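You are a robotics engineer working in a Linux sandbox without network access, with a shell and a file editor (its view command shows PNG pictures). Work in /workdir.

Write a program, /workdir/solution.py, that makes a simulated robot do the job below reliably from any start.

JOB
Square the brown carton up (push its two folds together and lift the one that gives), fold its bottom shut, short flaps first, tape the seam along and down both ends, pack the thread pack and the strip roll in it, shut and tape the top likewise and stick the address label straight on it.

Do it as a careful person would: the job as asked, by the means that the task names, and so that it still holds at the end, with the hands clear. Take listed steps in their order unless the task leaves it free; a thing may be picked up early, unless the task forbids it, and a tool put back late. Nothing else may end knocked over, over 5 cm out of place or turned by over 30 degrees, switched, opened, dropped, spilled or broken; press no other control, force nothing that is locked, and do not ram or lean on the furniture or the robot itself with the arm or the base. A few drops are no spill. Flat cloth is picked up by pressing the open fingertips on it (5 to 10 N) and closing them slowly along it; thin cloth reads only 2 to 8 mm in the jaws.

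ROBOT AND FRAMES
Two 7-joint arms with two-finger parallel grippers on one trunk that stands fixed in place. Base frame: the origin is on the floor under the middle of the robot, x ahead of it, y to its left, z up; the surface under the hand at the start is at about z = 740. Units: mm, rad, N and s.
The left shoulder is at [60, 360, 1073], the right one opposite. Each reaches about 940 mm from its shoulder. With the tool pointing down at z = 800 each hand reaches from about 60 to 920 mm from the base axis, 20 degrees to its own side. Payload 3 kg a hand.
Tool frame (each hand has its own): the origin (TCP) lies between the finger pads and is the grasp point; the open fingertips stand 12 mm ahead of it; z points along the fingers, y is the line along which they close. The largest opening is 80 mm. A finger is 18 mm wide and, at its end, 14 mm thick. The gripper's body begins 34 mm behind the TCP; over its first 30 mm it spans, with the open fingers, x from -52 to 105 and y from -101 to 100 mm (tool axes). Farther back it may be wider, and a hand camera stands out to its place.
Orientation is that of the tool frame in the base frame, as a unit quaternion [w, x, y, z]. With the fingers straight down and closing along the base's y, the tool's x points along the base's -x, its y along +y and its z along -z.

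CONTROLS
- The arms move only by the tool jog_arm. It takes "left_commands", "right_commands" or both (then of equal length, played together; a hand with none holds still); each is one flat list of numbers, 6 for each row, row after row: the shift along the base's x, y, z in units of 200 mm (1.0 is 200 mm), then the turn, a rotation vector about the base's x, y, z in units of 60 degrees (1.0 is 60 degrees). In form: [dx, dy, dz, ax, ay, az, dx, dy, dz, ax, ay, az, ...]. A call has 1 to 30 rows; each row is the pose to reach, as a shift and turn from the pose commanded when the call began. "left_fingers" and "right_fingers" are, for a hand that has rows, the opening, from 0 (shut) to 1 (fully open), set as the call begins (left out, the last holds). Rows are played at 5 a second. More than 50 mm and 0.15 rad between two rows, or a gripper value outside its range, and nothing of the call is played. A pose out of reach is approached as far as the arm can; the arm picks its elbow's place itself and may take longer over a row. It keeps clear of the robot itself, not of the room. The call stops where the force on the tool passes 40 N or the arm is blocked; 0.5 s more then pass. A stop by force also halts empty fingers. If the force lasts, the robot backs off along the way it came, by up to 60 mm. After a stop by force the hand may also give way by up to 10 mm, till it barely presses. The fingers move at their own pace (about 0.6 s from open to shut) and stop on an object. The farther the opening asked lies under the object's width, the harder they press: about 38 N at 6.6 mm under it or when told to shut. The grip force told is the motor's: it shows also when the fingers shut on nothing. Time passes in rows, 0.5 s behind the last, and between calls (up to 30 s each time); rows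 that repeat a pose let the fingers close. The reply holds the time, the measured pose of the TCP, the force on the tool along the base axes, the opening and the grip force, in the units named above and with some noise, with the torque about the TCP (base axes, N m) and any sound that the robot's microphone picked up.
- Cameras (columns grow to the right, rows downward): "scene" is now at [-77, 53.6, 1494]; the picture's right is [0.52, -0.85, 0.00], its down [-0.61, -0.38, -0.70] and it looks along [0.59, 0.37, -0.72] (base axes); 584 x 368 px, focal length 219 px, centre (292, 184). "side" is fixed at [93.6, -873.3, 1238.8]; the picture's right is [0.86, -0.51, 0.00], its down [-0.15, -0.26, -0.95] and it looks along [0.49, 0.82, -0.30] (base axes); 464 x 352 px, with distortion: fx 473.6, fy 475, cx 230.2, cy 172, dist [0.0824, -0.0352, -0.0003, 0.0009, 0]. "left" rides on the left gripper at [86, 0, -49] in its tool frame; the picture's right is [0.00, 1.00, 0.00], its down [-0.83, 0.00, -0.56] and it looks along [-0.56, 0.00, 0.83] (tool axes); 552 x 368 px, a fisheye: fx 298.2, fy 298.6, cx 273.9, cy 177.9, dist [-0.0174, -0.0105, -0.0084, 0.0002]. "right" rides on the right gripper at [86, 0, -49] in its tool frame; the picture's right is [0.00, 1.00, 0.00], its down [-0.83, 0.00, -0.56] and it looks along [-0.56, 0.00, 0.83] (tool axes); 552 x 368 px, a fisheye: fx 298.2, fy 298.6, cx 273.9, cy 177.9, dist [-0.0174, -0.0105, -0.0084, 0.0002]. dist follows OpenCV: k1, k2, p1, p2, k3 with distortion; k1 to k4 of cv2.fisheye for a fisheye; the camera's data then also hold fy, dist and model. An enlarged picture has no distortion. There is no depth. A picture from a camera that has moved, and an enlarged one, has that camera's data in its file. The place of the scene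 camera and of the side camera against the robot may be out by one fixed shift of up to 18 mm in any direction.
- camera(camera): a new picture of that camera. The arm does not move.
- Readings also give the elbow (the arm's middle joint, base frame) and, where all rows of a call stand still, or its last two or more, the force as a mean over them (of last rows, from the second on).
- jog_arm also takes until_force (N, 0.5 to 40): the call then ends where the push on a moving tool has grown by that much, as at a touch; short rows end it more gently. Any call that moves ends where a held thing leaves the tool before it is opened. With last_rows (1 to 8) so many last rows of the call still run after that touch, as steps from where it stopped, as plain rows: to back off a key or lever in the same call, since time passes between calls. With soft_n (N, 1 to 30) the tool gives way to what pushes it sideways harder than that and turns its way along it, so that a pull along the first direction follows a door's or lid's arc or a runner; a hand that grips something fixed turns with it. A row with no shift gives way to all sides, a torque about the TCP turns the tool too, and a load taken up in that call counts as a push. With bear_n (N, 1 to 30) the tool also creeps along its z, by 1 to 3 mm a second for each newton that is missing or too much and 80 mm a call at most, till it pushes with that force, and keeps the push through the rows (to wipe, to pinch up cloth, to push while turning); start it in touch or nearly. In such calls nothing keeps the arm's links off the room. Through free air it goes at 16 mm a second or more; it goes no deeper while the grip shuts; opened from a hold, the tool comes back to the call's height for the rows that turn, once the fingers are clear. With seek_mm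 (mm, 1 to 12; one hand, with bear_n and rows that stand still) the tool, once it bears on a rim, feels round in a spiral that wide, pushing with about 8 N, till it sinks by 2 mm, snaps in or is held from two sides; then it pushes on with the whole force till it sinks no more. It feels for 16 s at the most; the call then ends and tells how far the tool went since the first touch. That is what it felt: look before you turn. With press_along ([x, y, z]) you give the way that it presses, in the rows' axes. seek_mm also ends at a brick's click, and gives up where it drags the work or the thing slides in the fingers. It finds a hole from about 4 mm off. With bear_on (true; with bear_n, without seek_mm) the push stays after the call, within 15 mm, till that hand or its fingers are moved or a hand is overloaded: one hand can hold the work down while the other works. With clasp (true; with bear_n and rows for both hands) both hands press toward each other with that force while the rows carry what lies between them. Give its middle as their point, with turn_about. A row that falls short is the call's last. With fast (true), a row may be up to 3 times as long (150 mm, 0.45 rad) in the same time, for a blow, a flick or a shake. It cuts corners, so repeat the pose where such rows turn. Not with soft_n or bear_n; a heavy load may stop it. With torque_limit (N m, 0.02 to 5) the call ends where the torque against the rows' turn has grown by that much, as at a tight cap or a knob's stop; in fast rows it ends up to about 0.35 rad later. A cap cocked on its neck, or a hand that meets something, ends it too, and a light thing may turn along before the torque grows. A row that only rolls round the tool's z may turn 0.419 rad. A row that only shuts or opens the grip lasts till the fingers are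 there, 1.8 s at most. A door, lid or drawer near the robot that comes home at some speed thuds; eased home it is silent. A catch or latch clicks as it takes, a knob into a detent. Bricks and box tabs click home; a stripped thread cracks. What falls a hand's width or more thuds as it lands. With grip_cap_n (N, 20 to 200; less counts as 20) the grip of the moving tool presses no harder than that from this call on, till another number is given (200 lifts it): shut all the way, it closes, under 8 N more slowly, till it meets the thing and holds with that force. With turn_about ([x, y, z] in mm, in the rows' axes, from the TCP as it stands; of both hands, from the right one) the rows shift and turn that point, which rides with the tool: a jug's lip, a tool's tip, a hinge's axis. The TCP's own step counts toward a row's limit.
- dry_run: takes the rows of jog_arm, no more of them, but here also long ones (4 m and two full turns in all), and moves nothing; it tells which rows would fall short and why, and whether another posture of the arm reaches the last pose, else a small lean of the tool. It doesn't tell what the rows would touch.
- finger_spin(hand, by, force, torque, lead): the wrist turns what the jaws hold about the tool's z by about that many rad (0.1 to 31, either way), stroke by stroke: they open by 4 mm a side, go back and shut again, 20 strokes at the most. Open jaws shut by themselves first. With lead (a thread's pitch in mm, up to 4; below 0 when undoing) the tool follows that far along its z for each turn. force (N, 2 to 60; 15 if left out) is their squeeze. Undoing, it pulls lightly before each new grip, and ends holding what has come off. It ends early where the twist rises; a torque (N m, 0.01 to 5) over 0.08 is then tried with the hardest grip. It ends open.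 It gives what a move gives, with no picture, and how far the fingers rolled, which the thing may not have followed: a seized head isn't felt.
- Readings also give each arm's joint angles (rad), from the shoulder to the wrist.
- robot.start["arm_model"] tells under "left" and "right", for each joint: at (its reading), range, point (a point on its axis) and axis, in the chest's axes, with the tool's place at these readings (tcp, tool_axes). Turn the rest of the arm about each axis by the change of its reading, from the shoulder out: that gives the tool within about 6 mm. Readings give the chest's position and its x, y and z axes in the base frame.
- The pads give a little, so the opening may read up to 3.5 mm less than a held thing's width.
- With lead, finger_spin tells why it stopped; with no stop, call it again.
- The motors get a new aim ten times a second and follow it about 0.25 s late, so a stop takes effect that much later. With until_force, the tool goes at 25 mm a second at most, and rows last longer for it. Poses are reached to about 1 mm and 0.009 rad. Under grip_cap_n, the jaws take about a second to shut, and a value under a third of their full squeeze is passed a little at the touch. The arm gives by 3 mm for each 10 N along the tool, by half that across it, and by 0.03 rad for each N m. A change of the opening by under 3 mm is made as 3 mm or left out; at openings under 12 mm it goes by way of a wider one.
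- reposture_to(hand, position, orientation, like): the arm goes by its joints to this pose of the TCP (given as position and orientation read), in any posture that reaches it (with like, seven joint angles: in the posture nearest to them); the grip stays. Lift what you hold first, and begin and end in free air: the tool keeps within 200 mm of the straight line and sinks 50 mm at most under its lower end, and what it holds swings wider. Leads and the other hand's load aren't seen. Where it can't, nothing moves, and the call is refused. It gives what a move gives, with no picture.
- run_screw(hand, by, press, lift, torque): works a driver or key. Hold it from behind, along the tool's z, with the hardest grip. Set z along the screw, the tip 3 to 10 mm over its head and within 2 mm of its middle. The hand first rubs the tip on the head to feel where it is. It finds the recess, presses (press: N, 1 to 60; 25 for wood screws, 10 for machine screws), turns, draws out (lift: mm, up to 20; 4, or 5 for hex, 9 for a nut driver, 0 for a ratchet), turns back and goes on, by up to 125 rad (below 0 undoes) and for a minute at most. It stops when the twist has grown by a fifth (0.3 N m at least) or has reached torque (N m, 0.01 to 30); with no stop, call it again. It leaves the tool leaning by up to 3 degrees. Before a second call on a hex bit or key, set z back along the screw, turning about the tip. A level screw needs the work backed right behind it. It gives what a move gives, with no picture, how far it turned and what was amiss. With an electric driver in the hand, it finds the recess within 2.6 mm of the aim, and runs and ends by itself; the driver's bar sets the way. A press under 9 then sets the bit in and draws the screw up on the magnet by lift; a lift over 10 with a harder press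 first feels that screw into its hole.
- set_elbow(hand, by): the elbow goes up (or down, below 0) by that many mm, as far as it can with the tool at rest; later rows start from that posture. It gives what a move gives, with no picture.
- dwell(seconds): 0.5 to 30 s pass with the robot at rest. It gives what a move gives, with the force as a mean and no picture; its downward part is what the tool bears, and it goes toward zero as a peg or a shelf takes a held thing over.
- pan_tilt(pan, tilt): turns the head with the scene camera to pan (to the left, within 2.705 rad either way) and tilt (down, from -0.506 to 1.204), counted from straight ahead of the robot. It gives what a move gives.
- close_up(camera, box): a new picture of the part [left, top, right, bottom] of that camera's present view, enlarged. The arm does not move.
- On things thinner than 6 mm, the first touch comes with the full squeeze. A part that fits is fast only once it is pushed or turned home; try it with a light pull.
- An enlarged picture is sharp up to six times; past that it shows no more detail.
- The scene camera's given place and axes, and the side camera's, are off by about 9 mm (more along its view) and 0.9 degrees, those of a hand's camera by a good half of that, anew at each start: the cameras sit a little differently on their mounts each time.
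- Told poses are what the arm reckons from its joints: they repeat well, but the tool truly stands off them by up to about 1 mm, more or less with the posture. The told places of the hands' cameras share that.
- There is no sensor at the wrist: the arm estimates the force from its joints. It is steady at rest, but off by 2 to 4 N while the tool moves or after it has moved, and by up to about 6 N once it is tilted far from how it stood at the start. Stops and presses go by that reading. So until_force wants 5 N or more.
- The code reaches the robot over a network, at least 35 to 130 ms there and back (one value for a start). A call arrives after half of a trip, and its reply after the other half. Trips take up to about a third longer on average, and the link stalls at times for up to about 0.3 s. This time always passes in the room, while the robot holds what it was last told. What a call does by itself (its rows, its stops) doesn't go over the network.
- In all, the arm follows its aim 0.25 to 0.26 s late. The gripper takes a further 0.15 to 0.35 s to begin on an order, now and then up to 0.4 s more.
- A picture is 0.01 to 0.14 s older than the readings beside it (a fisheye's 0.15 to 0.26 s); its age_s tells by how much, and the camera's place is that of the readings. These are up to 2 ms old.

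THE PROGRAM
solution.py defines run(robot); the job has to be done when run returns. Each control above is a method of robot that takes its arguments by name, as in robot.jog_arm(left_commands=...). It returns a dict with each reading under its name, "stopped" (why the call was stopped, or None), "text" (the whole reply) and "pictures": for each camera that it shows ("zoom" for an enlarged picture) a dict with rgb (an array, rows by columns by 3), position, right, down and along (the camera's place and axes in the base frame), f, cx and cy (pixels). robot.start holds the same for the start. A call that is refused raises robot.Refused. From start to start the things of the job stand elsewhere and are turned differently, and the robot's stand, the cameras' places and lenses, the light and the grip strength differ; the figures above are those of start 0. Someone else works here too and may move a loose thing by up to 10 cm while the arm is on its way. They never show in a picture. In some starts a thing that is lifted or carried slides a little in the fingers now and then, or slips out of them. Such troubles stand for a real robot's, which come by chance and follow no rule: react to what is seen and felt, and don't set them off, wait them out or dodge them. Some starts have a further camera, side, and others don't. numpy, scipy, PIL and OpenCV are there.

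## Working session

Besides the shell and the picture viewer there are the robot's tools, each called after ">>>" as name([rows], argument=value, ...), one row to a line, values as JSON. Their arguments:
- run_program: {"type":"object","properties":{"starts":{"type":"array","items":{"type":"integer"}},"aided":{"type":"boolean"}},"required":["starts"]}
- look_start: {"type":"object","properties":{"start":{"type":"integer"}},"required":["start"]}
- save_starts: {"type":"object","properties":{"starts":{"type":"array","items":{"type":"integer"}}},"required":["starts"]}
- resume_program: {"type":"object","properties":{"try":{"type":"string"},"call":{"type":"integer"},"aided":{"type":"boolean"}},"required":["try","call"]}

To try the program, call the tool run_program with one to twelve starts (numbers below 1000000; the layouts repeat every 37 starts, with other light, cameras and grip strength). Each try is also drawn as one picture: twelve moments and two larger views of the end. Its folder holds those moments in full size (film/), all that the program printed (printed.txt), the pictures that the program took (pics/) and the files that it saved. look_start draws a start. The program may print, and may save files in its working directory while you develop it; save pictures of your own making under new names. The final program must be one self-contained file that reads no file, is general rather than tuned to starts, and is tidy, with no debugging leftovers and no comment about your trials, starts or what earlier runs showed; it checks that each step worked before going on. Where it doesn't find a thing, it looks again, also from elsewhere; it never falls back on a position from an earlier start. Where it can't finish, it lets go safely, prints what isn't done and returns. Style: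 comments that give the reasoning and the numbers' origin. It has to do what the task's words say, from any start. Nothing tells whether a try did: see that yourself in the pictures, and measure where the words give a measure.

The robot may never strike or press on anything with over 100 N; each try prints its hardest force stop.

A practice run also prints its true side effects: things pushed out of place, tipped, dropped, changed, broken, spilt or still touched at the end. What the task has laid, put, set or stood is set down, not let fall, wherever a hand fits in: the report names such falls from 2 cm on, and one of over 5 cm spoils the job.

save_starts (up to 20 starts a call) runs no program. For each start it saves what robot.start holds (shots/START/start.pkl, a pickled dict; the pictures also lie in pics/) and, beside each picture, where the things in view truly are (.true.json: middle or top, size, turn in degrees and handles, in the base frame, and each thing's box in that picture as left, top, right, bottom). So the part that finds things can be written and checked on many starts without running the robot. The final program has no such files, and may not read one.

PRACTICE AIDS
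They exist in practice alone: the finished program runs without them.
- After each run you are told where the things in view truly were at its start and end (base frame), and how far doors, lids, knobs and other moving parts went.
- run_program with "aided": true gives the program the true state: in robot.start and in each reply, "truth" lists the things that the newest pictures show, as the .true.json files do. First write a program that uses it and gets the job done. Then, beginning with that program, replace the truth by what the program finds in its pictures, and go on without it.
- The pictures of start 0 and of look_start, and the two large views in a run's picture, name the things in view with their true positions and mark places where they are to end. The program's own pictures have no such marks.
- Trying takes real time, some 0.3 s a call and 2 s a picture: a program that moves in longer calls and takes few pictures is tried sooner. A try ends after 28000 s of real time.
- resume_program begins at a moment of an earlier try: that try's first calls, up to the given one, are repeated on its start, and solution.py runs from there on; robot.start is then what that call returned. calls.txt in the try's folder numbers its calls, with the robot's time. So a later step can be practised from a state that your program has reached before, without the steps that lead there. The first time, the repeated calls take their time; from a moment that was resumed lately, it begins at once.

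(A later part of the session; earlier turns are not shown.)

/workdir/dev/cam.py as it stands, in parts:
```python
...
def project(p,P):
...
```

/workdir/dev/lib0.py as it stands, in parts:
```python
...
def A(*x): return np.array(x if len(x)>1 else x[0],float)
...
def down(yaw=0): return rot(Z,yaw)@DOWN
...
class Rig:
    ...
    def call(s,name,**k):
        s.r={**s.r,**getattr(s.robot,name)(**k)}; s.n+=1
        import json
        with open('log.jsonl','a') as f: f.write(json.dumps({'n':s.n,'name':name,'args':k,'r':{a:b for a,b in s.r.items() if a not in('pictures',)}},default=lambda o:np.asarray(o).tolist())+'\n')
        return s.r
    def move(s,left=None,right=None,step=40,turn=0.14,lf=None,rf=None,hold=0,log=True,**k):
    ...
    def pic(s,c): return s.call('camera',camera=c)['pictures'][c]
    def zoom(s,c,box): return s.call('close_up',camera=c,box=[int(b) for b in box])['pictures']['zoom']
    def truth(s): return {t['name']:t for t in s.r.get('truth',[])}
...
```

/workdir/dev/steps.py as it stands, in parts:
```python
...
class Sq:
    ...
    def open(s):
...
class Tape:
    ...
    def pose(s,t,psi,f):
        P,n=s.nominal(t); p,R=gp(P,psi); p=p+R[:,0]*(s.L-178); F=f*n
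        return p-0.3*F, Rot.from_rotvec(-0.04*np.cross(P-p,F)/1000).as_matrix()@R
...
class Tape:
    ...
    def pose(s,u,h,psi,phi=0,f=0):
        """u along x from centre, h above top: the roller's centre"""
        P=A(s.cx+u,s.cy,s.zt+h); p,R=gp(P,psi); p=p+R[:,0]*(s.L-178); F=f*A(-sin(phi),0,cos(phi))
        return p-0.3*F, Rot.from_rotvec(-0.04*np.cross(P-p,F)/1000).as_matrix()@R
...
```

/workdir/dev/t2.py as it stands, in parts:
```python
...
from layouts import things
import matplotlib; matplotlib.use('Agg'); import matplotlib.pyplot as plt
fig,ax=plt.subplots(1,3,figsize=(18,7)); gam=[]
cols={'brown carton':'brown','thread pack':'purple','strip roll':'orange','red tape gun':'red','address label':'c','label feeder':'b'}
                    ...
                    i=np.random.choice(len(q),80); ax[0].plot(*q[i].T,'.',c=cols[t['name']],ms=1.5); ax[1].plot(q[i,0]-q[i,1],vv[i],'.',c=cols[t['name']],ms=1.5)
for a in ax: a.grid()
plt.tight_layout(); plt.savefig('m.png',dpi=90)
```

View /workdir/dev/m.png

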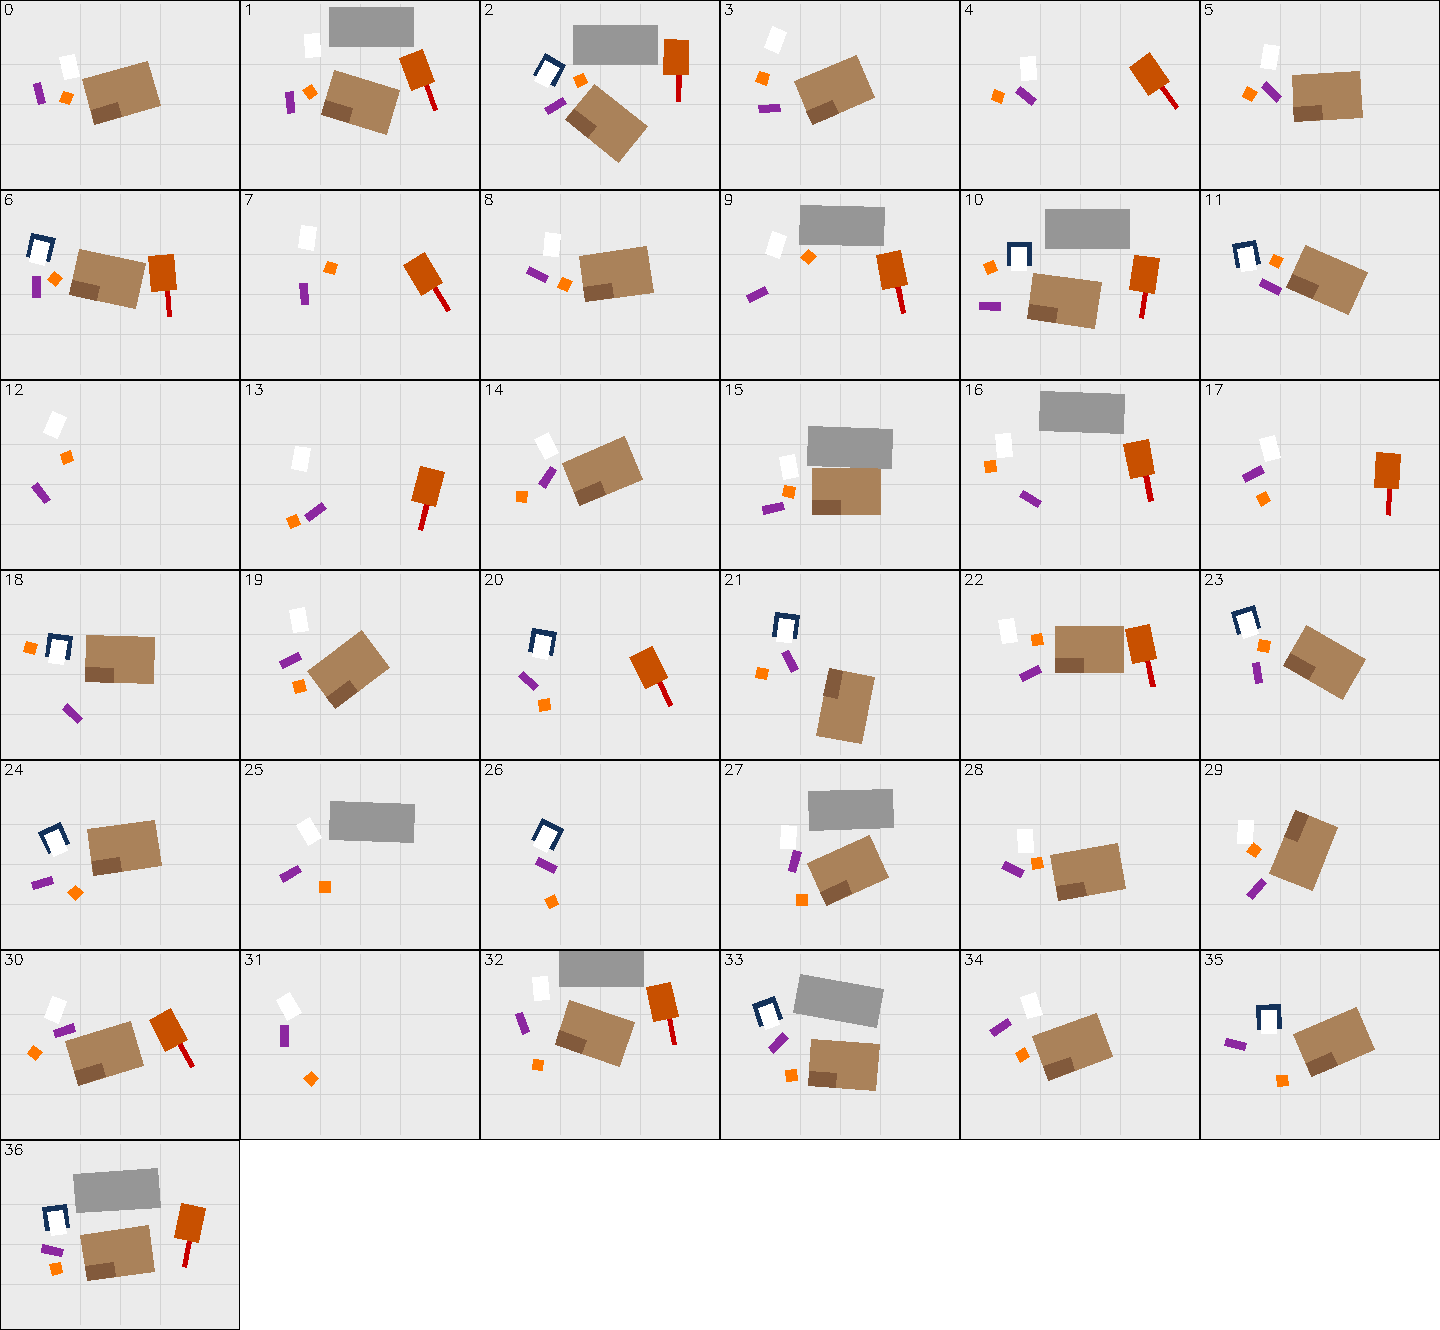

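```bash
cd /workdir/dev; python3 - <<'EOF'
s=open('t2.py').read()
s=s.replace("import matplotlib; matplotlib.use('Agg'); import matplotlib.pyplot as plt\nfig,ax=plt.subplots(1,3,figsize=(18,7)); gam=[]","""class Ax:
    def __init__(s,x0,x1,y0,y1):
        s.b=(x0,x1,y0,y1); s.im=np.full((600,600,3),255,np.uint8)
        for v in np.arange(-3,3.1,.25):
            x,y=s.px(v,v); cv2.line(s.im,(x,0),(x,600),(225,)*3); cv2.line(s.im,(0,y),(600,y),(225,)*3); cv2.putText(s.im,'%g'%v,(x,595),0,.35,0); cv2.putText(s.im,'%g'%v,(0,y),0,.35,0)
    def px(s,x,y): b=s.b; return int((x-b[0])/(b[1]-b[0])*600),int((b[3]-y)/(b[3]-b[2])*600)
    def plot(s,x,y,f,c='k',ms=1):
        for a,b in zip(np.atleast_1d(x),np.atleast_1d(y)): cv2.circle(s.im,s.px(a,b),0 if c!='k' else 2,dict(k=(0,0,0),gray=(150,150,150),brown=(20,80,120),purple=(200,0,160),orange=(0,160,255),red=(0,0,255),c=(200,200,0),b=(255,0,0))[c],-1)
ax=[Ax(-.6,1.9,-2.2,1.2),Ax(-1,3,-2,1.2),Ax(-.4,.4,-.4,.4)]""")
s=s[:s.index("for a in ax: a.grid()")]+"cv2.imwrite('m.png',np.hstack([a.im for a in ax[:2]]))"
open('t2.py','w').write(s)
EOF
rm m.png; python3 t2.py
cd /workdir; cat > solution.py <<'EOF'
import sys,time,pickle; sys.path.insert(0,'/workdir/dev')
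from steps import *
def run(robot):
    g=Rig(robot); D=[]; T={}
    def keep(tag,p):
        T.update(g.truth()); D.append((tag,p,{h:g.pose(h) for h in('left','right')}))
    RL=(A(400,380,1080),down(0)); RR=(A(400,-380,1080),down(0))
    g.call('pan_tilt',pan=0,tilt=.85); g.move(left=RL,right=RR,log=False)
    p=g.pic('scene'); keep('scene',p)
    for y0,y1 in((-560,560),(-120,540),(-540,120)):
        uv=project(p,A([[x,y,740] for x in(380,900) for y in(y0,y1)])); keep('zoom',g.zoom('scene',[*np.maximum(uv.min(0),0),*np.minimum(uv.max(0),(583,367))]))
    try:
        for n,h,dz in(('red tape gun','right',200),('thread pack','left',170),('strip roll','left',170),('address label','left',130)):
            P=A(T[n]['centre']); g.move(**{h:(P+A(-70,0,dz),down(0))},log=False); keep(n,g.pic(h))
        g.move(left=RL,right=RR,log=False)
    except Exception as e: print(e)
    pickle.dump((D,T),open('data.pkl','wb'))
EOF
```

```text
(no output)
```

View /workdir/dev/m.png

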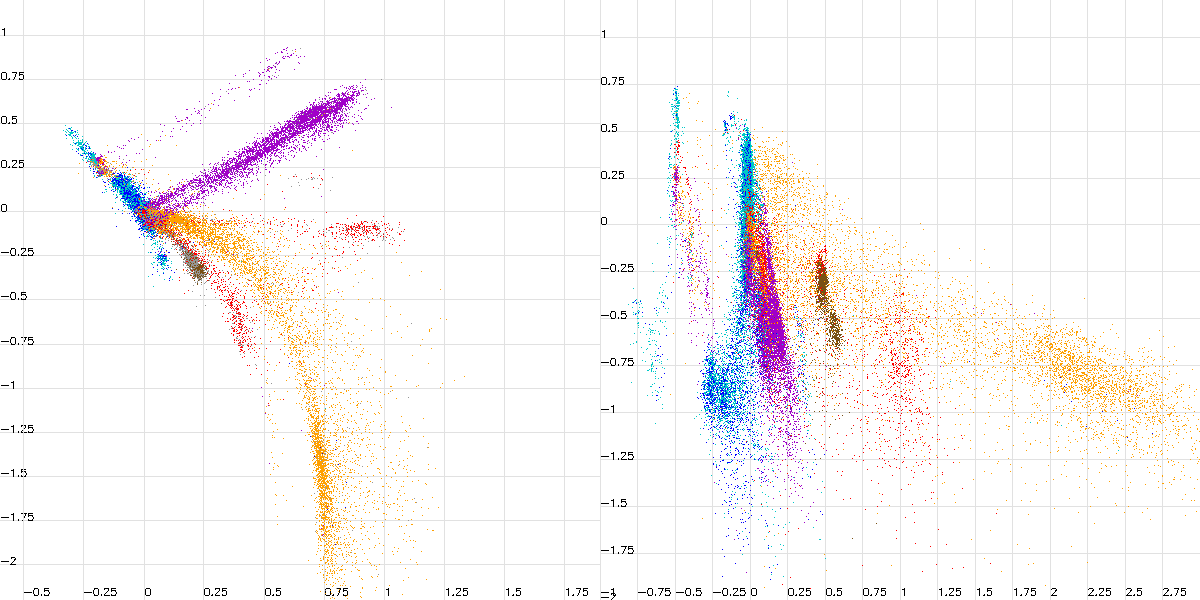

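>>> run_program(starts=[2,6,13,15,18,20,21,25,29,32], aided=true)

```text
start 2: the program ran to its end; ended at 4 s after 6 calls; force stops 0; side effects: none; picture: runs/056_start2/film.png
truly, at the start (base frame, mm): brown carton middle [547.0, 21.0, 742.0], turned -129.0 degrees; thread pack middle [590.0, 222.0, 765.0], turned -59.0 degrees; brown carton inside top [516.0, 46.0, 813.0], turned -129.0 degrees; strip roll middle [719.0, 98.0, 765.0], turned 25.0 degrees; address label middle [749.0, 266.0, 815.0], turned -120.0 degrees; brown carton back top flap middle [523.0, -139.0, 751.0], turned to 0.0 degrees (shut 90.0, open 0.0); brown carton right top flap middle [501.0, -160.0, 744.0], turned to -0.0 degrees (shut 90.0, open 0.0); brown carton front top flap middle [610.0, -30.0, 742.0], turned to 0.0 degrees (shut 90.0, open 0.0); brown carton left top flap middle [626.0, -4.0, 748.0], turned to 0.0 degrees (shut 90.0, open 0.0); carton leaflet middle [894.0, -76.0, 873.0], turned -90.0 degrees; brown carton back wall middle [459.0, -88.0, 751.0], turned to 178.0 degrees (shut 90.0, open 0.0); label feeder middle [771.0, 252.0, 777.0], turned -120.0 degrees; brown carton right wall middle [440.0, -111.0, 744.0], turned to 2.0 degrees (shut 90.0, open 0.0); brown carton left wall middle [566.0, 45.0, 748.0], turned to 2.0 degrees (shut 90.0, open 0.0); red tape gun middle [768.0, -380.0, 769.0], turned -1.0 degrees; brown carton left bottom flap middle [506.0, 93.0, 748.0], turned to 0.0 degrees (shut 90.0, open 0.0)
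truly, at the end (base frame, mm): brown carton middle [547.0, 21.0, 742.0], turned -129.0 degrees; thread pack middle [590.0, 222.0, 765.0], turned -59.0 degrees; brown carton inside top [516.0, 46.0, 813.0], turned -129.0 degrees; strip roll middle [719.0, 98.0, 765.0], turned 25.0 degrees; address label middle [749.0, 266.0, 815.0], turned -120.0 degrees; brown carton right top flap middle [501.0, -160.0, 744.0], turned to -0.0 degrees (shut 90.0, open 0.0); brown carton back top flap middle [523.0, -139.0, 751.0], turned to 0.0 degrees (shut 90.0, open 0.0); brown carton right wall middle [440.0, -111.0, 744.0], turned to 2.0 degrees (shut 90.0, open 0.0); brown carton back wall middle [459.0, -88.0, 751.0], turned to 178.0 degrees (shut 90.0, open 0.0)
truly, parts that move: brown carton back top flap turns from 90 (shut) to 0 (open) degrees: 0 at the start, 0 to 0 on the way, 0 at the end; brown carton right top flap turns from 90 (shut) to 0 (open) degrees: -0 at the start, -0 to -0 on the way, -0 at the end; brown carton front top flap turns from 90 (shut) to 0 (open) degrees: 0 at the start, 0 to 0 on the way, 0 at the end; brown carton left top flap turns from 90 (shut) to 0 (open) degrees: 0 at the start, 0 to 0 on the way, 0 at the end; brown carton back wall turns from 90 (shut) to 0 (open) degrees: 178 at the start, 178 to 178 on the way, 178 at the end; brown carton right wall turns from 90 (shut) to 0 (open) degrees: 2 at the start, 2 to 2 on the way, 2 at the end; brown carton left wall turns from 90 (shut) to 0 (open) degrees: 2 at the start, 2 to 2 on the way, 2 at the end; brown carton left bottom flap turns from 90 (shut) to 0 (open) degrees: 0 at the start, 0 to 0 on the way, 0 at the end
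'red tape gun'

start 6: the program ran to its end; ended at 14 s after 15 calls; force stops 0; side effects: none; picture: runs/056_start6/film.png
truly, at the start (base frame, mm): brown carton middle [690.0, 131.0, 742.0], turned -102.0 degrees; thread pack middle [636.0, 417.0, 765.0], turned -1.0 degrees; brown carton inside top [651.0, 139.0, 813.0], turned -102.0 degrees; strip roll middle [675.0, 326.0, 765.0], turned 137.0 degrees; address label middle [808.0, 402.0, 815.0], turned -103.0 degrees; brown carton back bottom flap middle [581.0, 11.0, 751.0], turned to 0.0 degrees (shut 90.0, open 0.0); brown carton right bottom flap middle [579.0, -20.0, 744.0], turned to -0.0 degrees (shut 90.0, open 0.0); brown carton back wall middle [661.0, -6.0, 751.0], turned to 178.0 degrees (shut 90.0, open 0.0); brown carton front bottom flap middle [610.0, 147.0, 742.0], turned to 0.0 degrees (shut 90.0, open 0.0); red tape gun middle [638.0, -219.0, 769.0], turned 5.0 degrees; brown carton back top flap middle [740.0, -23.0, 751.0], turned to 0.0 degrees (shut 90.0, open 0.0); brown carton left bottom flap middle [620.0, 176.0, 748.0], turned to 0.0 degrees (shut 90.0, open 0.0); brown carton left wall middle [696.0, 160.0, 748.0], turned to 2.0 degrees (shut 90.0, open 0.0); brown carton front top flap middle [769.0, 114.0, 742.0], turned to 0.0 degrees (shut 90.0, open 0.0); brown carton left top flap middle [772.0, 144.0, 748.0], turned to 0.0 degrees (shut 90.0, open 0.0); label feeder middle [833.0, 396.0, 777.0], turned -103.0 degrees
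truly, at the end (base frame, mm): brown carton middle [690.0, 131.0, 742.0], turned -102.0 degrees; thread pack middle [636.0, 417.0, 765.0], turned -1.0 degrees; brown carton inside top [651.0, 139.0, 813.0], turned -102.0 degrees; strip roll middle [675.0, 326.0, 765.0], turned 137.0 degrees; address label middle [808.0, 402.0, 815.0], turned -103.0 degrees; red tape gun middle [638.0, -219.0, 769.0], turned 5.0 degrees; orange border strip middle [662.0, -510.0, 751.0], turned -91.0 degrees; brown carton left bottom flap middle [620.0, 176.0, 748.0], turned to 0.0 degrees (shut 90.0, open 0.0)
truly, parts that move: brown carton back bottom flap turns from 90 (shut) to 0 (open) degrees: 0 at the start, 0 to 0 on the way, 0 at the end; brown carton right bottom flap turns from 90 (shut) to 0 (open) degrees: -0 at the start, -0 to -0 on the way, -0 at the end; brown carton back wall turns from 90 (shut) to 0 (open) degrees: 178 at the start, 178 to 178 on the way, 178 at the end; brown carton front bottom flap turns from 90 (shut) to 0 (open) degrees: 0 at the start, 0 to 0 on the way, 0 at the end; brown carton back top flap turns from 90 (shut) to 0 (open) degrees: 0 at the start, 0 to 0 on the way, 0 at the end; brown carton left bottom flap turns from 90 (shut) to 0 (open) degrees: 0 at the start, 0 to 0 on the way, 0 at the end; brown carton left wall turns from 90 (shut) to 0 (open) degrees: 2 at the start, 2 to 2 on the way, 2 at the end; brown carton front top flap turns from 90 (shut) to 0 (open) degrees: 0 at the start, 0 to 0 on the way, 0 at the end

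start 13: the program ran to its end; ended at 18 s after 20 calls; force stops 0; side effects: none; picture: runs/056_start13/film.png
truly, at the start (base frame, mm): thread pack middle [460.0, 223.0, 765.0], turned -54.0 degrees; brown carton inside top [538.0, 18.0, 813.0], turned -122.0 degrees; strip roll middle [413.0, 332.0, 765.0], turned 22.0 degrees; address label middle [726.0, 297.0, 815.0], turned -100.0 degrees; brown carton back bottom flap middle [428.0, -78.0, 751.0], turned to 0.0 degrees (shut 90.0, open 0.0); brown carton back wall middle [497.0, -121.0, 751.0], turned to 178.0 degrees (shut 90.0, open 0.0); brown carton right bottom flap middle [415.0, -105.0, 744.0], turned to -0.0 degrees (shut 90.0, open 0.0); brown carton right wall middle [481.0, -147.0, 744.0], turned to 2.0 degrees (shut 90.0, open 0.0); brown carton front bottom flap middle [503.0, 40.0, 742.0], turned to 0.0 degrees (shut 90.0, open 0.0); brown carton left bottom flap middle [522.0, 64.0, 748.0], turned to 0.0 degrees (shut 90.0, open 0.0); brown carton left wall middle [588.0, 22.0, 748.0], turned to 2.0 degrees (shut 90.0, open 0.0); brown carton back top flap middle [566.0, -165.0, 751.0], turned to 0.0 degrees (shut 90.0, open 0.0); brown carton right top flap middle [546.0, -188.0, 744.0], turned to -0.0 degrees (shut 90.0, open 0.0); brown carton front top flap middle [641.0, -47.0, 742.0], turned to 0.0 degrees (shut 90.0, open 0.0); brown carton left top flap middle [653.0, -19.0, 748.0], turned to 0.0 degrees (shut 90.0, open 0.0); red tape gun middle [523.0, -324.0, 769.0], turned -14.0 degrees
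truly, at the end (base frame, mm): brown carton middle [572.0, -3.0, 742.0], turned -122.0 degrees; thread pack middle [460.0, 223.0, 765.0], turned -54.0 degrees; brown carton inside top [538.0, 18.0, 813.0], turned -122.0 degrees; strip roll middle [413.0, 332.0, 765.0], turned 22.0 degrees; address label middle [726.0, 297.0, 815.0], turned -100.0 degrees; red tape gun middle [523.0, -324.0, 769.0], turned -14.0 degrees; brown carton right top flap middle [546.0, -188.0, 744.0], turned to -0.0 degrees (shut 90.0, open 0.0); brown carton right wall middle [481.0, -147.0, 744.0], turned to 2.0 degrees (shut 90.0, open 0.0); brown carton back top flap middle [566.0, -165.0, 751.0], turned to 0.0 degrees (shut 90.0, open 0.0); brown carton back wall middle [497.0, -121.0, 751.0], turned to 178.0 degrees (shut 90.0, open 0.0); brown carton right bottom flap middle [415.0, -105.0, 744.0], turned to -0.0 degrees (shut 90.0, open 0.0); orange border strip middle [562.0, -610.0, 751.0], turned -91.0 degrees; brown carton back bottom flap middle [428.0, -78.0, 751.0], turned to 0.0 degrees (shut 90.0, open 0.0)
truly, parts that move: brown carton back bottom flap turns from 90 (shut) to 0 (open) degrees: 0 at the start, 0 to 0 on the way, 0 at the end; brown carton back wall turns from 90 (shut) to 0 (open) degrees: 178 at the start, 178 to 178 on the way, 178 at the end; brown carton right bottom flap turns from 90 (shut) to 0 (open) degrees: -0 at the start, -0 to -0 on the way, -0 at the end; brown carton right wall turns from 90 (shut) to 0 (open) degrees: 2 at the start, 2 to 2 on the way, 2 at the end; brown carton front bottom flap turns from 90 (shut) to 0 (open) degrees: 0 at the start, 0 to 0 on the way, 0 at the end; brown carton left bottom flap turns from 90 (shut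) to 0 (open) degrees: 0 at the start, 0 to 0 on the way, 0 at the end; brown carton left wall turns from 90 (shut) to 0 (open) degrees: 2 at the start, 2 to 2 on the way, 2 at the end; brown carton back top flap turns from 90 (shut) to 0 (open) degrees: 0 at the start, 0 to 0 on the way, 0 at the end
  elbow [175.8, 373.0, 1378.0] [-0.562, 0.129, 0.667, 2.304, -0.119, 0.738, 0.188] left hand out of reach, approached as far as the arm can: row 1
  elbow [208.1, 388.2, 1363.0] [-0.52, 0.25, 0.637, 2.159, -0.208, 0.791, 0.25] left hand out of reach, approached as far as the arm can: row 1
  elbow [234.9, 375.0, 1348.1] [-0.26, 0.323, 0.384, 2.009, -0.161, 0.838, 0.213] left hand out of reach, approached as far as the arm can: row 1

start 15: the program ran to its end; ended at 4 s after 6 calls; force stops 0; side effects: none; picture: runs/056_start15/film.png
truly, at the start (base frame, mm): brown carton middle [565.0, 38.0, 742.0], turned -90.0 degrees; thread pack middle [479.0, 334.0, 765.0], turned -77.0 degrees; brown carton inside top [525.0, 38.0, 813.0], turned -90.0 degrees; strip roll middle [562.0, 255.0, 765.0], turned -103.0 degrees; address label middle [686.0, 255.0, 815.0], turned -78.0 degrees; brown carton back bottom flap middle [483.0, -102.0, 751.0], turned to 0.0 degrees (shut 90.0, open 0.0); brown carton back wall middle [565.0, -102.0, 751.0], turned to 178.0 degrees (shut 90.0, open 0.0); brown carton right bottom flap middle [487.0, -132.0, 744.0], turned to -0.0 degrees (shut 90.0, open 0.0); brown carton right wall middle [565.0, -132.0, 744.0], turned to 2.0 degrees (shut 90.0, open 0.0); brown carton back top flap middle [646.0, -102.0, 751.0], turned to 0.0 degrees (shut 90.0, open 0.0); brown carton right top flap middle [642.0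, -132.0, 744.0], turned to -0.0 degrees (shut 90.0, open 0.0); brown carton front bottom flap middle [483.0, 38.0, 742.0], turned to 0.0 degrees (shut 90.0, open 0.0); carton leaflet middle [782.0, -50.0, 873.0], turned -92.0 degrees; brown carton left bottom flap middle [487.0, 68.0, 748.0], turned to 0.0 degrees (shut 90.0, open 0.0); brown carton left wall middle [565.0, 68.0, 748.0], turned to 2.0 degrees (shut 90.0, open 0.0); brown carton front top flap middle [646.0, 38.0, 742.0], turned to 0.0 degrees (shut 90.0, open 0.0)
truly, at the end (base frame, mm): brown carton middle [565.0, 38.0, 742.0], turned -90.0 degrees; thread pack middle [479.0, 334.0, 765.0], turned -77.0 degrees; brown carton inside top [525.0, 38.0, 813.0], turned -90.0 degrees; strip roll middle [562.0, 255.0, 765.0], turned -103.0 degrees; address label middle [686.0, 255.0, 815.0], turned -78.0 degrees; brown carton right bottom flap middle [487.0, -132.0, 744.0], turned to -0.0 degrees (shut 90.0, open 0.0); orange border strip middle [562.0, -610.0, 751.0], turned -91.0 degrees; brown carton back bottom flap middle [483.0, -102.0, 751.0], turned to 0.0 degrees (shut 90.0, open 0.0); brown carton right wall middle [565.0, -132.0, 744.0], turned to 2.0 degrees (shut 90.0, open 0.0)
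truly, parts that move: brown carton back bottom flap turns from 90 (shut) to 0 (open) degrees: 0 at the start, 0 to 0 on the way, 0 at the end; brown carton back wall turns from 90 (shut) to 0 (open) degrees: 178 at the start, 178 to 178 on the way, 178 at the end; brown carton right bottom flap turns from 90 (shut) to 0 (open) degrees: -0 at the start, -0 to -0 on the way, -0 at the end; brown carton right wall turns from 90 (shut) to 0 (open) degrees: 2 at the start, 2 to 2 on the way, 2 at the end; brown carton back top flap turns from 90 (shut) to 0 (open) degrees: 0 at the start, 0 to 0 on the way, 0 at the end; brown carton right top flap turns from 90 (shut) to 0 (open) degrees: -0 at the start, -0 to -0 on the way, -0 at the end; brown carton front bottom flap turns from 90 (shut) to 0 (open) degrees: 0 at the start, 0 to 0 on the way, 0 at the end; brown carton left bottom flap turns from 90 (shut) to 0 (open) degrees: 0 at the start, 0 to 0 on the way, 0 at the end
'red tape gun'

start 18: the program ran to its end; ended at 4 s after 6 calls; force stops 0; side effects: none; picture: runs/056_start18/film.png
truly, at the start (base frame, mm): brown carton middle [674.0, 71.0, 742.0], turned -91.0 degrees; thread pack middle [402.0, 239.0, 765.0], turned -134.0 degrees; brown carton inside top [635.0, 72.0, 813.0], turned -91.0 degrees; strip roll middle [730.0, 448.0, 765.0], turned -15.0 degrees; address label middle [711.0, 310.0, 815.0], turned -98.0 degrees; brown carton back bottom flap middle [590.0, -67.0, 751.0], turned to 0.0 degrees (shut 90.0, open 0.0); brown carton right bottom flap middle [593.0, -97.0, 744.0], turned to -0.0 degrees (shut 90.0, open 0.0); brown carton back wall middle [671.0, -69.0, 751.0], turned to 178.0 degrees (shut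 90.0, open 0.0); brown carton right wall middle [670.0, -99.0, 744.0], turned to 2.0 degrees (shut 90.0, open 0.0); brown carton front bottom flap middle [593.0, 73.0, 742.0], turned to 0.0 degrees (shut 90.0, open 0.0); brown carton left bottom flap middle [598.0, 103.0, 748.0], turned to 0.0 degrees (shut 90.0, open 0.0); brown carton left wall middle [675.0, 101.0, 748.0], turned to 2.0 degrees (shut 90.0, open 0.0); brown carton back top flap middle [752.0, -71.0, 751.0], turned to 0.0 degrees (shut 90.0, open 0.0); brown carton right top flap middle [748.0, -101.0, 744.0], turned to -0.0 degrees (shut 90.0, open 0.0); label feeder middle [737.0, 306.0, 777.0], turned -98.0 degrees; brown carton front top flap middle [756.0, 69.0, 742.0], turned to 0.0 degrees (shut 90.0, open 0.0)
truly, at the end (base frame, mm): brown carton middle [674.0, 71.0, 742.0], turned -91.0 degrees; thread pack middle [402.0, 239.0, 765.0], turned -134.0 degrees; brown carton inside top [635.0, 72.0, 813.0], turned -91.0 degrees; strip roll middle [730.0, 448.0, 765.0], turned -15.0 degrees; address label middle [711.0, 310.0, 815.0], turned -98.0 degrees; orange border strip middle [612.0, -510.0, 751.0], turned -91.0 degrees; orange border strip middle [610.0, -593.0, 751.0], turned -89.0 degrees
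truly, parts that move: brown carton back bottom flap turns from 90 (shut) to 0 (open) degrees: 0 at the start, 0 to 0 on the way, 0 at the end; brown carton right bottom flap turns from 90 (shut) to 0 (open) degrees: -0 at the start, -0 to -0 on the way, -0 at the end; brown carton back wall turns from 90 (shut) to 0 (open) degrees: 178 at the start, 178 to 178 on the way, 178 at the end; brown carton right wall turns from 90 (shut) to 0 (open) degrees: 2 at the start, 2 to 2 on the way, 2 at the end; brown carton front bottom flap turns from 90 (shut) to 0 (open) degrees: 0 at the start, 0 to 0 on the way, 0 at the end; brown carton left bottom flap turns from 90 (shut) to 0 (open) degrees: 0 at the start, 0 to 0 on the way, 0 at the end; brown carton left wall turns from 90 (shut) to 0 (open) degrees: 2 at the start, 2 to 2 on the way, 2 at the end; brown carton back top flap turns from 90 (shut) to 0 (open) degrees: 0 at the start, 0 to 0 on the way, 0 at the end
'red tape gun'

start 20: the program ran to its end; ended at 14 s after 15 calls; force stops 0; side effects: none; picture: runs/056_start20/film.png
truly, at the start (base frame, mm): thread pack middle [565.0, 357.0, 765.0], turned 48.0 degrees; brown carton inside top [450.0, 108.0, 813.0], turned -171.0 degrees; strip roll middle [445.0, 277.0, 765.0], turned 7.0 degrees; address label middle [735.0, 292.0, 815.0], turned -100.0 degrees; brown carton left top flap middle [498.0, -3.0, 748.0], turned to 0.0 degrees (shut 90.0, open 0.0); brown carton front top flap middle [469.0, -12.0, 742.0], turned to 0.0 degrees (shut 90.0, open 0.0); brown carton left wall middle [486.0, 73.0, 748.0], turned to 2.0 degrees (shut 90.0, open 0.0); brown carton back top flap middle [331.0, -34.0, 751.0], turned to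 0.0 degrees (shut 90.0, open 0.0); brown carton right top flap middle [301.0, -35.0, 744.0], turned to -0.0 degrees (shut 90.0, open 0.0); brown carton back wall middle [318.0, 46.0, 751.0], turned to 178.0 degrees (shut 90.0, open 0.0); brown carton left bottom flap middle [473.0, 150.0, 748.0], turned to 0.0 degrees (shut 90.0, open 0.0); brown carton front bottom flap middle [443.0, 149.0, 742.0], turned to 0.0 degrees (shut 90.0, open 0.0); red tape gun middle [573.0, -272.0, 769.0], turned 26.0 degrees; brown carton right wall middle [288.0, 41.0, 744.0], turned to 2.0 degrees (shut 90.0, open 0.0); brown carton back bottom flap middle [305.0, 126.0, 751.0], turned to 0.0 degrees (shut 90.0, open 0.0); label feeder middle [760.0, 288.0, 777.0], turned -100.0 degrees
truly, at the end (base frame, mm): brown carton middle [456.0, 68.0, 742.0], turned -171.0 degrees; thread pack middle [565.0, 357.0, 765.0], turned 48.0 degrees; brown carton inside top [450.0, 108.0, 813.0], turned -171.0 degrees; strip roll middle [445.0, 277.0, 765.0], turned 7.0 degrees; address label middle [735.0, 292.0, 815.0], turned -100.0 degrees; red tape gun middle [573.0, -272.0, 769.0], turned 26.0 degrees; brown carton left bottom flap middle [473.0, 150.0, 748.0], turned to 0.0 degrees (shut 90.0, open 0.0); brown carton front bottom flap middle [443.0, 149.0, 742.0], turned to 0.0 degrees (shut 90.0, open 0.0); brown carton back bottom flap middle [305.0, 126.0, 751.0], turned to 0.0 degrees (shut 90.0, open 0.0); orange border strip middle [562.0, -610.0, 751.0], turned -91.0 degrees
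truly, parts that move: brown carton left top flap turns from 90 (shut) to 0 (open) degrees: 0 at the start, 0 to 0 on the way, 0 at the end; brown carton front top flap turns from 90 (shut) to 0 (open) degrees: 0 at the start, 0 to 0 on the way, 0 at the end; brown carton left wall turns from 90 (shut) to 0 (open) degrees: 2 at the start, 2 to 2 on the way, 2 at the end; brown carton back top flap turns from 90 (shut) to 0 (open) degrees: 0 at the start, 0 to 0 on the way, 0 at the end; brown carton right top flap turns from 90 (shut) to 0 (open) degrees: -0 at the start, -0 to -0 on the way, -0 at the end; brown carton back wall turns from 90 (shut) to 0 (open) degrees: 178 at the start, 178 to 178 on the way, 178 at the end; brown carton left bottom flap turns from 90 (shut) to 0 (open) degrees: 0 at the start, 0 to 0 on the way, 0 at the end; brown carton front bottom flap turns from 90 (shut) to 0 (open) degrees: 0 at the start, 0 to 0 on the way, 0 at the end

start 21: the program ran to its end; ended at 5 s after 6 calls; force stops 0; side effects: none; picture: runs/056_start21/film.png
truly, at the start (base frame, mm): brown carton middle [508.0, -39.0, 742.0], turned 169.0 degrees; thread pack middle [664.0, 250.0, 765.0], turned -151.0 degrees; brown carton inside top [515.0, 0.0, 813.0], turned 169.0 degrees; strip roll middle [603.0, 389.0, 765.0], turned 79.0 degrees; address label middle [816.0, 273.0, 815.0], turned -96.0 degrees; brown carton back top flap middle [355.0, -92.0, 751.0], turned to 0.0 degrees (shut 90.0, open 0.0); brown carton back wall middle [371.0, -13.0, 751.0], turned to 178.0 degrees (shut 90.0, open 0.0); brown carton right top flap middle [326.0, -83.0, 744.0], turned to -0.0 degrees (shut 90.0, open 0.0); brown carton front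 top flap middle [492.0, -119.0, 742.0], turned to 0.0 degrees (shut 90.0, open 0.0); brown carton back bottom flap middle [386.0, 67.0, 751.0], turned to 0.0 degrees (shut 90.0, open 0.0); brown carton left top flap middle [523.0, -121.0, 748.0], turned to 0.0 degrees (shut 90.0, open 0.0); brown carton left wall middle [537.0, -45.0, 748.0], turned to 2.0 degrees (shut 90.0, open 0.0); brown carton right bottom flap middle [356.0, 69.0, 744.0], turned to -0.0 degrees (shut 90.0, open 0.0); brown carton front bottom flap middle [523.0, 41.0, 742.0], turned to 0.0 degrees (shut 90.0, open 0.0); brown carton left bottom flap middle [552.0, 31.0, 748.0], turned to 0.0 degrees (shut 90.0, open 0.0); label feeder middle [842.0, 270.0, 777.0], turned -96.0 degrees
truly, at the end (base frame, mm): brown carton middle [508.0, -39.0, 742.0], turned 169.0 degrees; thread pack middle [664.0, 250.0, 765.0], turned -151.0 degrees; brown carton inside top [515.0, 0.0, 813.0], turned 169.0 degrees; strip roll middle [603.0, 389.0, 765.0], turned 79.0 degrees; address label middle [816.0, 273.0, 815.0], turned -96.0 degrees; brown carton front top flap middle [492.0, -119.0, 742.0], turned to 0.0 degrees (shut 90.0, open 0.0); brown carton left top flap middle [523.0, -121.0, 748.0], turned to 0.0 degrees (shut 90.0, open 0.0); brown carton back top flap middle [355.0, -92.0, 751.0], turned to 0.0 degrees (shut 90.0, open 0.0)
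truly, parts that move: brown carton back top flap turns from 90 (shut) to 0 (open) degrees: 0 at the start, 0 to 0 on the way, 0 at the end; brown carton back wall turns from 90 (shut) to 0 (open) degrees: 178 at the start, 178 to 178 on the way, 178 at the end; brown carton right top flap turns from 90 (shut) to 0 (open) degrees: -0 at the start, -0 to -0 on the way, -0 at the end; brown carton front top flap turns from 90 (shut) to 0 (open) degrees: 0 at the start, 0 to 0 on the way, 0 at the end; brown carton back bottom flap turns from 90 (shut) to 0 (open) degrees: 0 at the start, 0 to 0 on the way, 0 at the end; brown carton left top flap turns from 90 (shut) to 0 (open) degrees: 0 at the start, 0 to 0 on the way, 0 at the end; brown carton left wall turns from 90 (shut) to 0 (open) degrees: 2 at the start, 2 to 2 on the way, 2 at the end; brown carton right bottom flap turns from 90 (shut) to 0 (open) degrees: -0 at the start, -0 to -0 on the way, -0 at the end
'red tape gun'

start 25: the program ran to its end; ended at 14 s after 15 calls; force stops 0; side effects: none; picture: runs/056_start25/film.png
truly, at the start (base frame, mm): thread pack middle [551.0, 348.0, 765.0], turned 120.0 degrees; brown carton inside top [513.0, 19.0, 813.0], turned -154.0 degrees; strip roll middle [486.0, 175.0, 765.0], turned 92.0 degrees; address label middle [763.0, 254.0, 815.0], turned -58.0 degrees; brown carton back wall middle [405.0, -78.0, 751.0], turned to 178.0 degrees (shut 90.0, open 0.0); brown carton back top flap middle [440.0, -151.0, 751.0], turned to 0.0 degrees (shut 90.0, open 0.0); brown carton front top flap middle [566.0, -90.0, 742.0], turned to 0.0 degrees (shut 90.0, open 0.0); brown carton left wall middle [558.0, -4.0, 748.0], turned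 to 2.0 degrees (shut 90.0, open 0.0); brown carton left top flap middle [591.0, -73.0, 748.0], turned to 0.0 degrees (shut 90.0, open 0.0); brown carton right wall middle [377.0, -91.0, 744.0], turned to 2.0 degrees (shut 90.0, open 0.0); brown carton right top flap middle [411.0, -161.0, 744.0], turned to -0.0 degrees (shut 90.0, open 0.0); brown carton back bottom flap middle [369.0, -5.0, 751.0], turned to 0.0 degrees (shut 90.0, open 0.0); brown carton front bottom flap middle [495.0, 56.0, 742.0], turned to 0.0 degrees (shut 90.0, open 0.0); brown carton left bottom flap middle [524.0, 66.0, 748.0], turned to 0.0 degrees (shut 90.0, open 0.0); brown carton right bottom flap middle [344.0, -21.0, 744.0], turned to -0.0 degrees (shut 90.0, open 0.0); carton leaflet middle [810.0, -59.0, 873.0], turned -92.0 degrees
truly, at the end (base frame, mm): brown carton middle [530.0, -17.0, 742.0], turned -154.0 degrees; thread pack middle [551.0, 348.0, 765.0], turned 120.0 degrees; brown carton inside top [513.0, 19.0, 813.0], turned -154.0 degrees; strip roll middle [486.0, 175.0, 765.0], turned 92.0 degrees; address label middle [763.0, 254.0, 815.0], turned -58.0 degrees; red tape gun middle [593.0, -355.0, 769.0], turned 0.0 degrees; brown carton right top flap middle [411.0, -161.0, 744.0], turned to -0.0 degrees (shut 90.0, open 0.0); brown carton back top flap middle [440.0, -151.0, 751.0], turned to 0.0 degrees (shut 90.0, open 0.0); orange border strip middle [562.0, -610.0, 751.0], turned -91.0 degrees; brown carton right wall middle [377.0, -91.0, 744.0], turned to 2.0 degrees (shut 90.0, open 0.0); brown carton back wall middle [405.0, -78.0, 751.0], turned to 178.0 degrees (shut 90.0, open 0.0)
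truly, parts that move: brown carton back wall turns from 90 (shut) to 0 (open) degrees: 178 at the start, 178 to 178 on the way, 178 at the end; brown carton back top flap turns from 90 (shut) to 0 (open) degrees: 0 at the start, 0 to 0 on the way, 0 at the end; brown carton front top flap turns from 90 (shut) to 0 (open) degrees: 0 at the start, 0 to 0 on the way, 0 at the end; brown carton left wall turns from 90 (shut) to 0 (open) degrees: 2 at the start, 2 to 2 on the way, 2 at the end; brown carton left top flap turns from 90 (shut) to 0 (open) degrees: 0 at the start, 0 to 0 on the way, 0 at the end; brown carton right wall turns from 90 (shut) to 0 (open) degrees: 2 at the start, 2 to 2 on the way, 2 at the end; brown carton right top flap turns from 90 (shut) to 0 (open) degrees: -0 at the start, -0 to -0 on the way, -0 at the end; brown carton back bottom flap turns from 90 (shut) to 0 (open) degrees: 0 at the start, 0 to 0 on the way, 0 at the end

start 29: the program ran to its end; ended at 4 s after 6 calls; force stops 0; side effects: none; picture: runs/056_start29/film.png
truly, at the start (base frame, mm): brown carton middle [732.0, 55.0, 742.0], turned 158.0 degrees; thread pack middle [474.0, 316.0, 765.0], turned 138.0 degrees; brown carton inside top [746.0, 92.0, 813.0], turned 158.0 degrees; strip roll middle [669.0, 328.0, 765.0], turned 144.0 degrees; address label middle [760.0, 373.0, 815.0], turned -91.0 degrees; brown carton back top flap middle [572.0, 32.0, 751.0], turned to 0.0 degrees (shut 90.0, open 0.0); brown carton right top flap middle [545.0, 46.0, 744.0], turned to -0.0 degrees (shut 90.0, open 0.0); brown carton back wall middle [602.0, 107.0, 751.0], turned to 178.0 degrees (shut 90.0, open 0.0); brown carton right wall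 middle [574.0, 118.0, 744.0], turned to 2.0 degrees (shut 90.0, open 0.0); brown carton front top flap middle [702.0, -20.0, 742.0], turned to 0.0 degrees (shut 90.0, open 0.0); brown carton left top flap middle [731.0, -28.0, 748.0], turned to 0.0 degrees (shut 90.0, open 0.0); brown carton right bottom flap middle [603.0, 190.0, 744.0], turned to -0.0 degrees (shut 90.0, open 0.0); brown carton back bottom flap middle [632.0, 183.0, 751.0], turned to 0.0 degrees (shut 90.0, open 0.0); brown carton left wall middle [760.0, 44.0, 748.0], turned to 2.0 degrees (shut 90.0, open 0.0); brown carton front bottom flap middle [762.0, 131.0, 742.0], turned to 0.0 degrees (shut 90.0, open 0.0); brown carton left bottom flap middle [788.0, 116.0, 748.0], turned to 0.0 degrees (shut 90.0, open 0.0)
truly, at the end (base frame, mm): brown carton middle [732.0, 55.0, 742.0], turned 158.0 degrees; thread pack middle [474.0, 316.0, 765.0], turned 138.0 degrees; brown carton inside top [746.0, 92.0, 813.0], turned 158.0 degrees; strip roll middle [669.0, 328.0, 765.0], turned 144.0 degrees; address label middle [760.0, 373.0, 815.0], turned -91.0 degrees; brown carton right bottom flap middle [603.0, 190.0, 744.0], turned to -0.0 degrees (shut 90.0, open 0.0); brown carton back bottom flap middle [632.0, 183.0, 751.0], turned to 0.0 degrees (shut 90.0, open 0.0)
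truly, parts that move: brown carton back top flap turns from 90 (shut) to 0 (open) degrees: 0 at the start, 0 to 0 on the way, 0 at the end; brown carton right top flap turns from 90 (shut) to 0 (open) degrees: -0 at the start, -0 to -0 on the way, -0 at the end; brown carton back wall turns from 90 (shut) to 0 (open) degrees: 178 at the start, 178 to 178 on the way, 178 at the end; brown carton right wall turns from 90 (shut) to 0 (open) degrees: 2 at the start, 2 to 2 on the way, 2 at the end; brown carton front top flap turns from 90 (shut) to 0 (open) degrees: 0 at the start, 0 to 0 on the way, 0 at the end; brown carton left top flap turns from 90 (shut) to 0 (open) degrees: 0 at the start, 0 to 0 on the way, 0 at the end; brown carton right bottom flap turns from 90 (shut) to 0 (open) degrees: -0 at the start, -0 to -0 on the way, -0 at the end; brown carton back bottom flap turns from 90 (shut) to 0 (open) degrees: 0 at the start, 0 to 0 on the way, 0 at the end
'red tape gun'

start 32: the program ran to its end; ended at 4 s after 6 calls; force stops 0; side effects: none; picture: runs/056_start32/film.png
truly, at the start (base frame, mm): brown carton middle [725.0, 93.0, 742.0], turned -109.0 degrees; thread pack middle [754.0, 388.0, 765.0], turned 20.0 degrees; brown carton inside top [688.0, 106.0, 813.0], turned -109.0 degrees; strip roll middle [545.0, 310.0, 765.0], turned -95.0 degrees; address label middle [927.0, 294.0, 815.0], turned -86.0 degrees; brown carton back wall middle [680.0, -40.0, 751.0], turned to 178.0 degrees (shut 90.0, open 0.0); brown carton back top flap middle [757.0, -66.0, 751.0], turned to 0.0 degrees (shut 90.0, open 0.0); brown carton right bottom flap middle [597.0, -43.0, 744.0], turned to -0.0 degrees (shut 90.0, open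 0.0); brown carton back bottom flap middle [603.0, -13.0, 751.0], turned to 0.0 degrees (shut 90.0, open 0.0); red tape gun middle [794.0, -326.0, 769.0], turned 12.0 degrees; brown carton front top flap middle [802.0, 67.0, 742.0], turned to 0.0 degrees (shut 90.0, open 0.0); brown carton front bottom flap middle [648.0, 119.0, 742.0], turned to 0.0 degrees (shut 90.0, open 0.0); brown carton left wall middle [735.0, 121.0, 748.0], turned to 2.0 degrees (shut 90.0, open 0.0); brown carton left top flap middle [808.0, 96.0, 748.0], turned to 0.0 degrees (shut 90.0, open 0.0); brown carton left bottom flap middle [662.0, 146.0, 748.0], turned to 0.0 degrees (shut 90.0, open 0.0); carton leaflet middle [1034.0, -5.0, 873.0], turned -90.0 degrees
truly, at the end (base frame, mm): brown carton middle [725.0, 93.0, 742.0], turned -109.0 degrees; thread pack middle [754.0, 388.0, 765.0], turned 20.0 degrees; brown carton inside top [688.0, 106.0, 813.0], turned -109.0 degrees; strip roll middle [545.0, 310.0, 765.0], turned -95.0 degrees; address label middle [927.0, 294.0, 815.0], turned -86.0 degrees
truly, parts that move: brown carton back wall turns from 90 (shut) to 0 (open) degrees: 178 at the start, 178 to 178 on the way, 178 at the end; brown carton back top flap turns from 90 (shut) to 0 (open) degrees: 0 at the start, 0 to 0 on the way, 0 at the end; brown carton right bottom flap turns from 90 (shut) to 0 (open) degrees: -0 at the start, -0 to -0 on the way, -0 at the end; brown carton back bottom flap turns from 90 (shut) to 0 (open) degrees: 0 at the start, 0 to 0 on the way, 0 at the end; brown carton front top flap turns from 90 (shut) to 0 (open) degrees: 0 at the start, 0 to 0 on the way, 0 at the end; brown carton front bottom flap turns from 90 (shut) to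 0 (open) degrees: 0 at the start, 0 to 0 on the way, 0 at the end; brown carton left wall turns from 90 (shut) to 0 (open) degrees: 2 at the start, 2 to 2 on the way, 2 at the end; brown carton left top flap turns from 90 (shut) to 0 (open) degrees: 0 at the start, 0 to 0 on the way, 0 at the end
'red tape gun'
```

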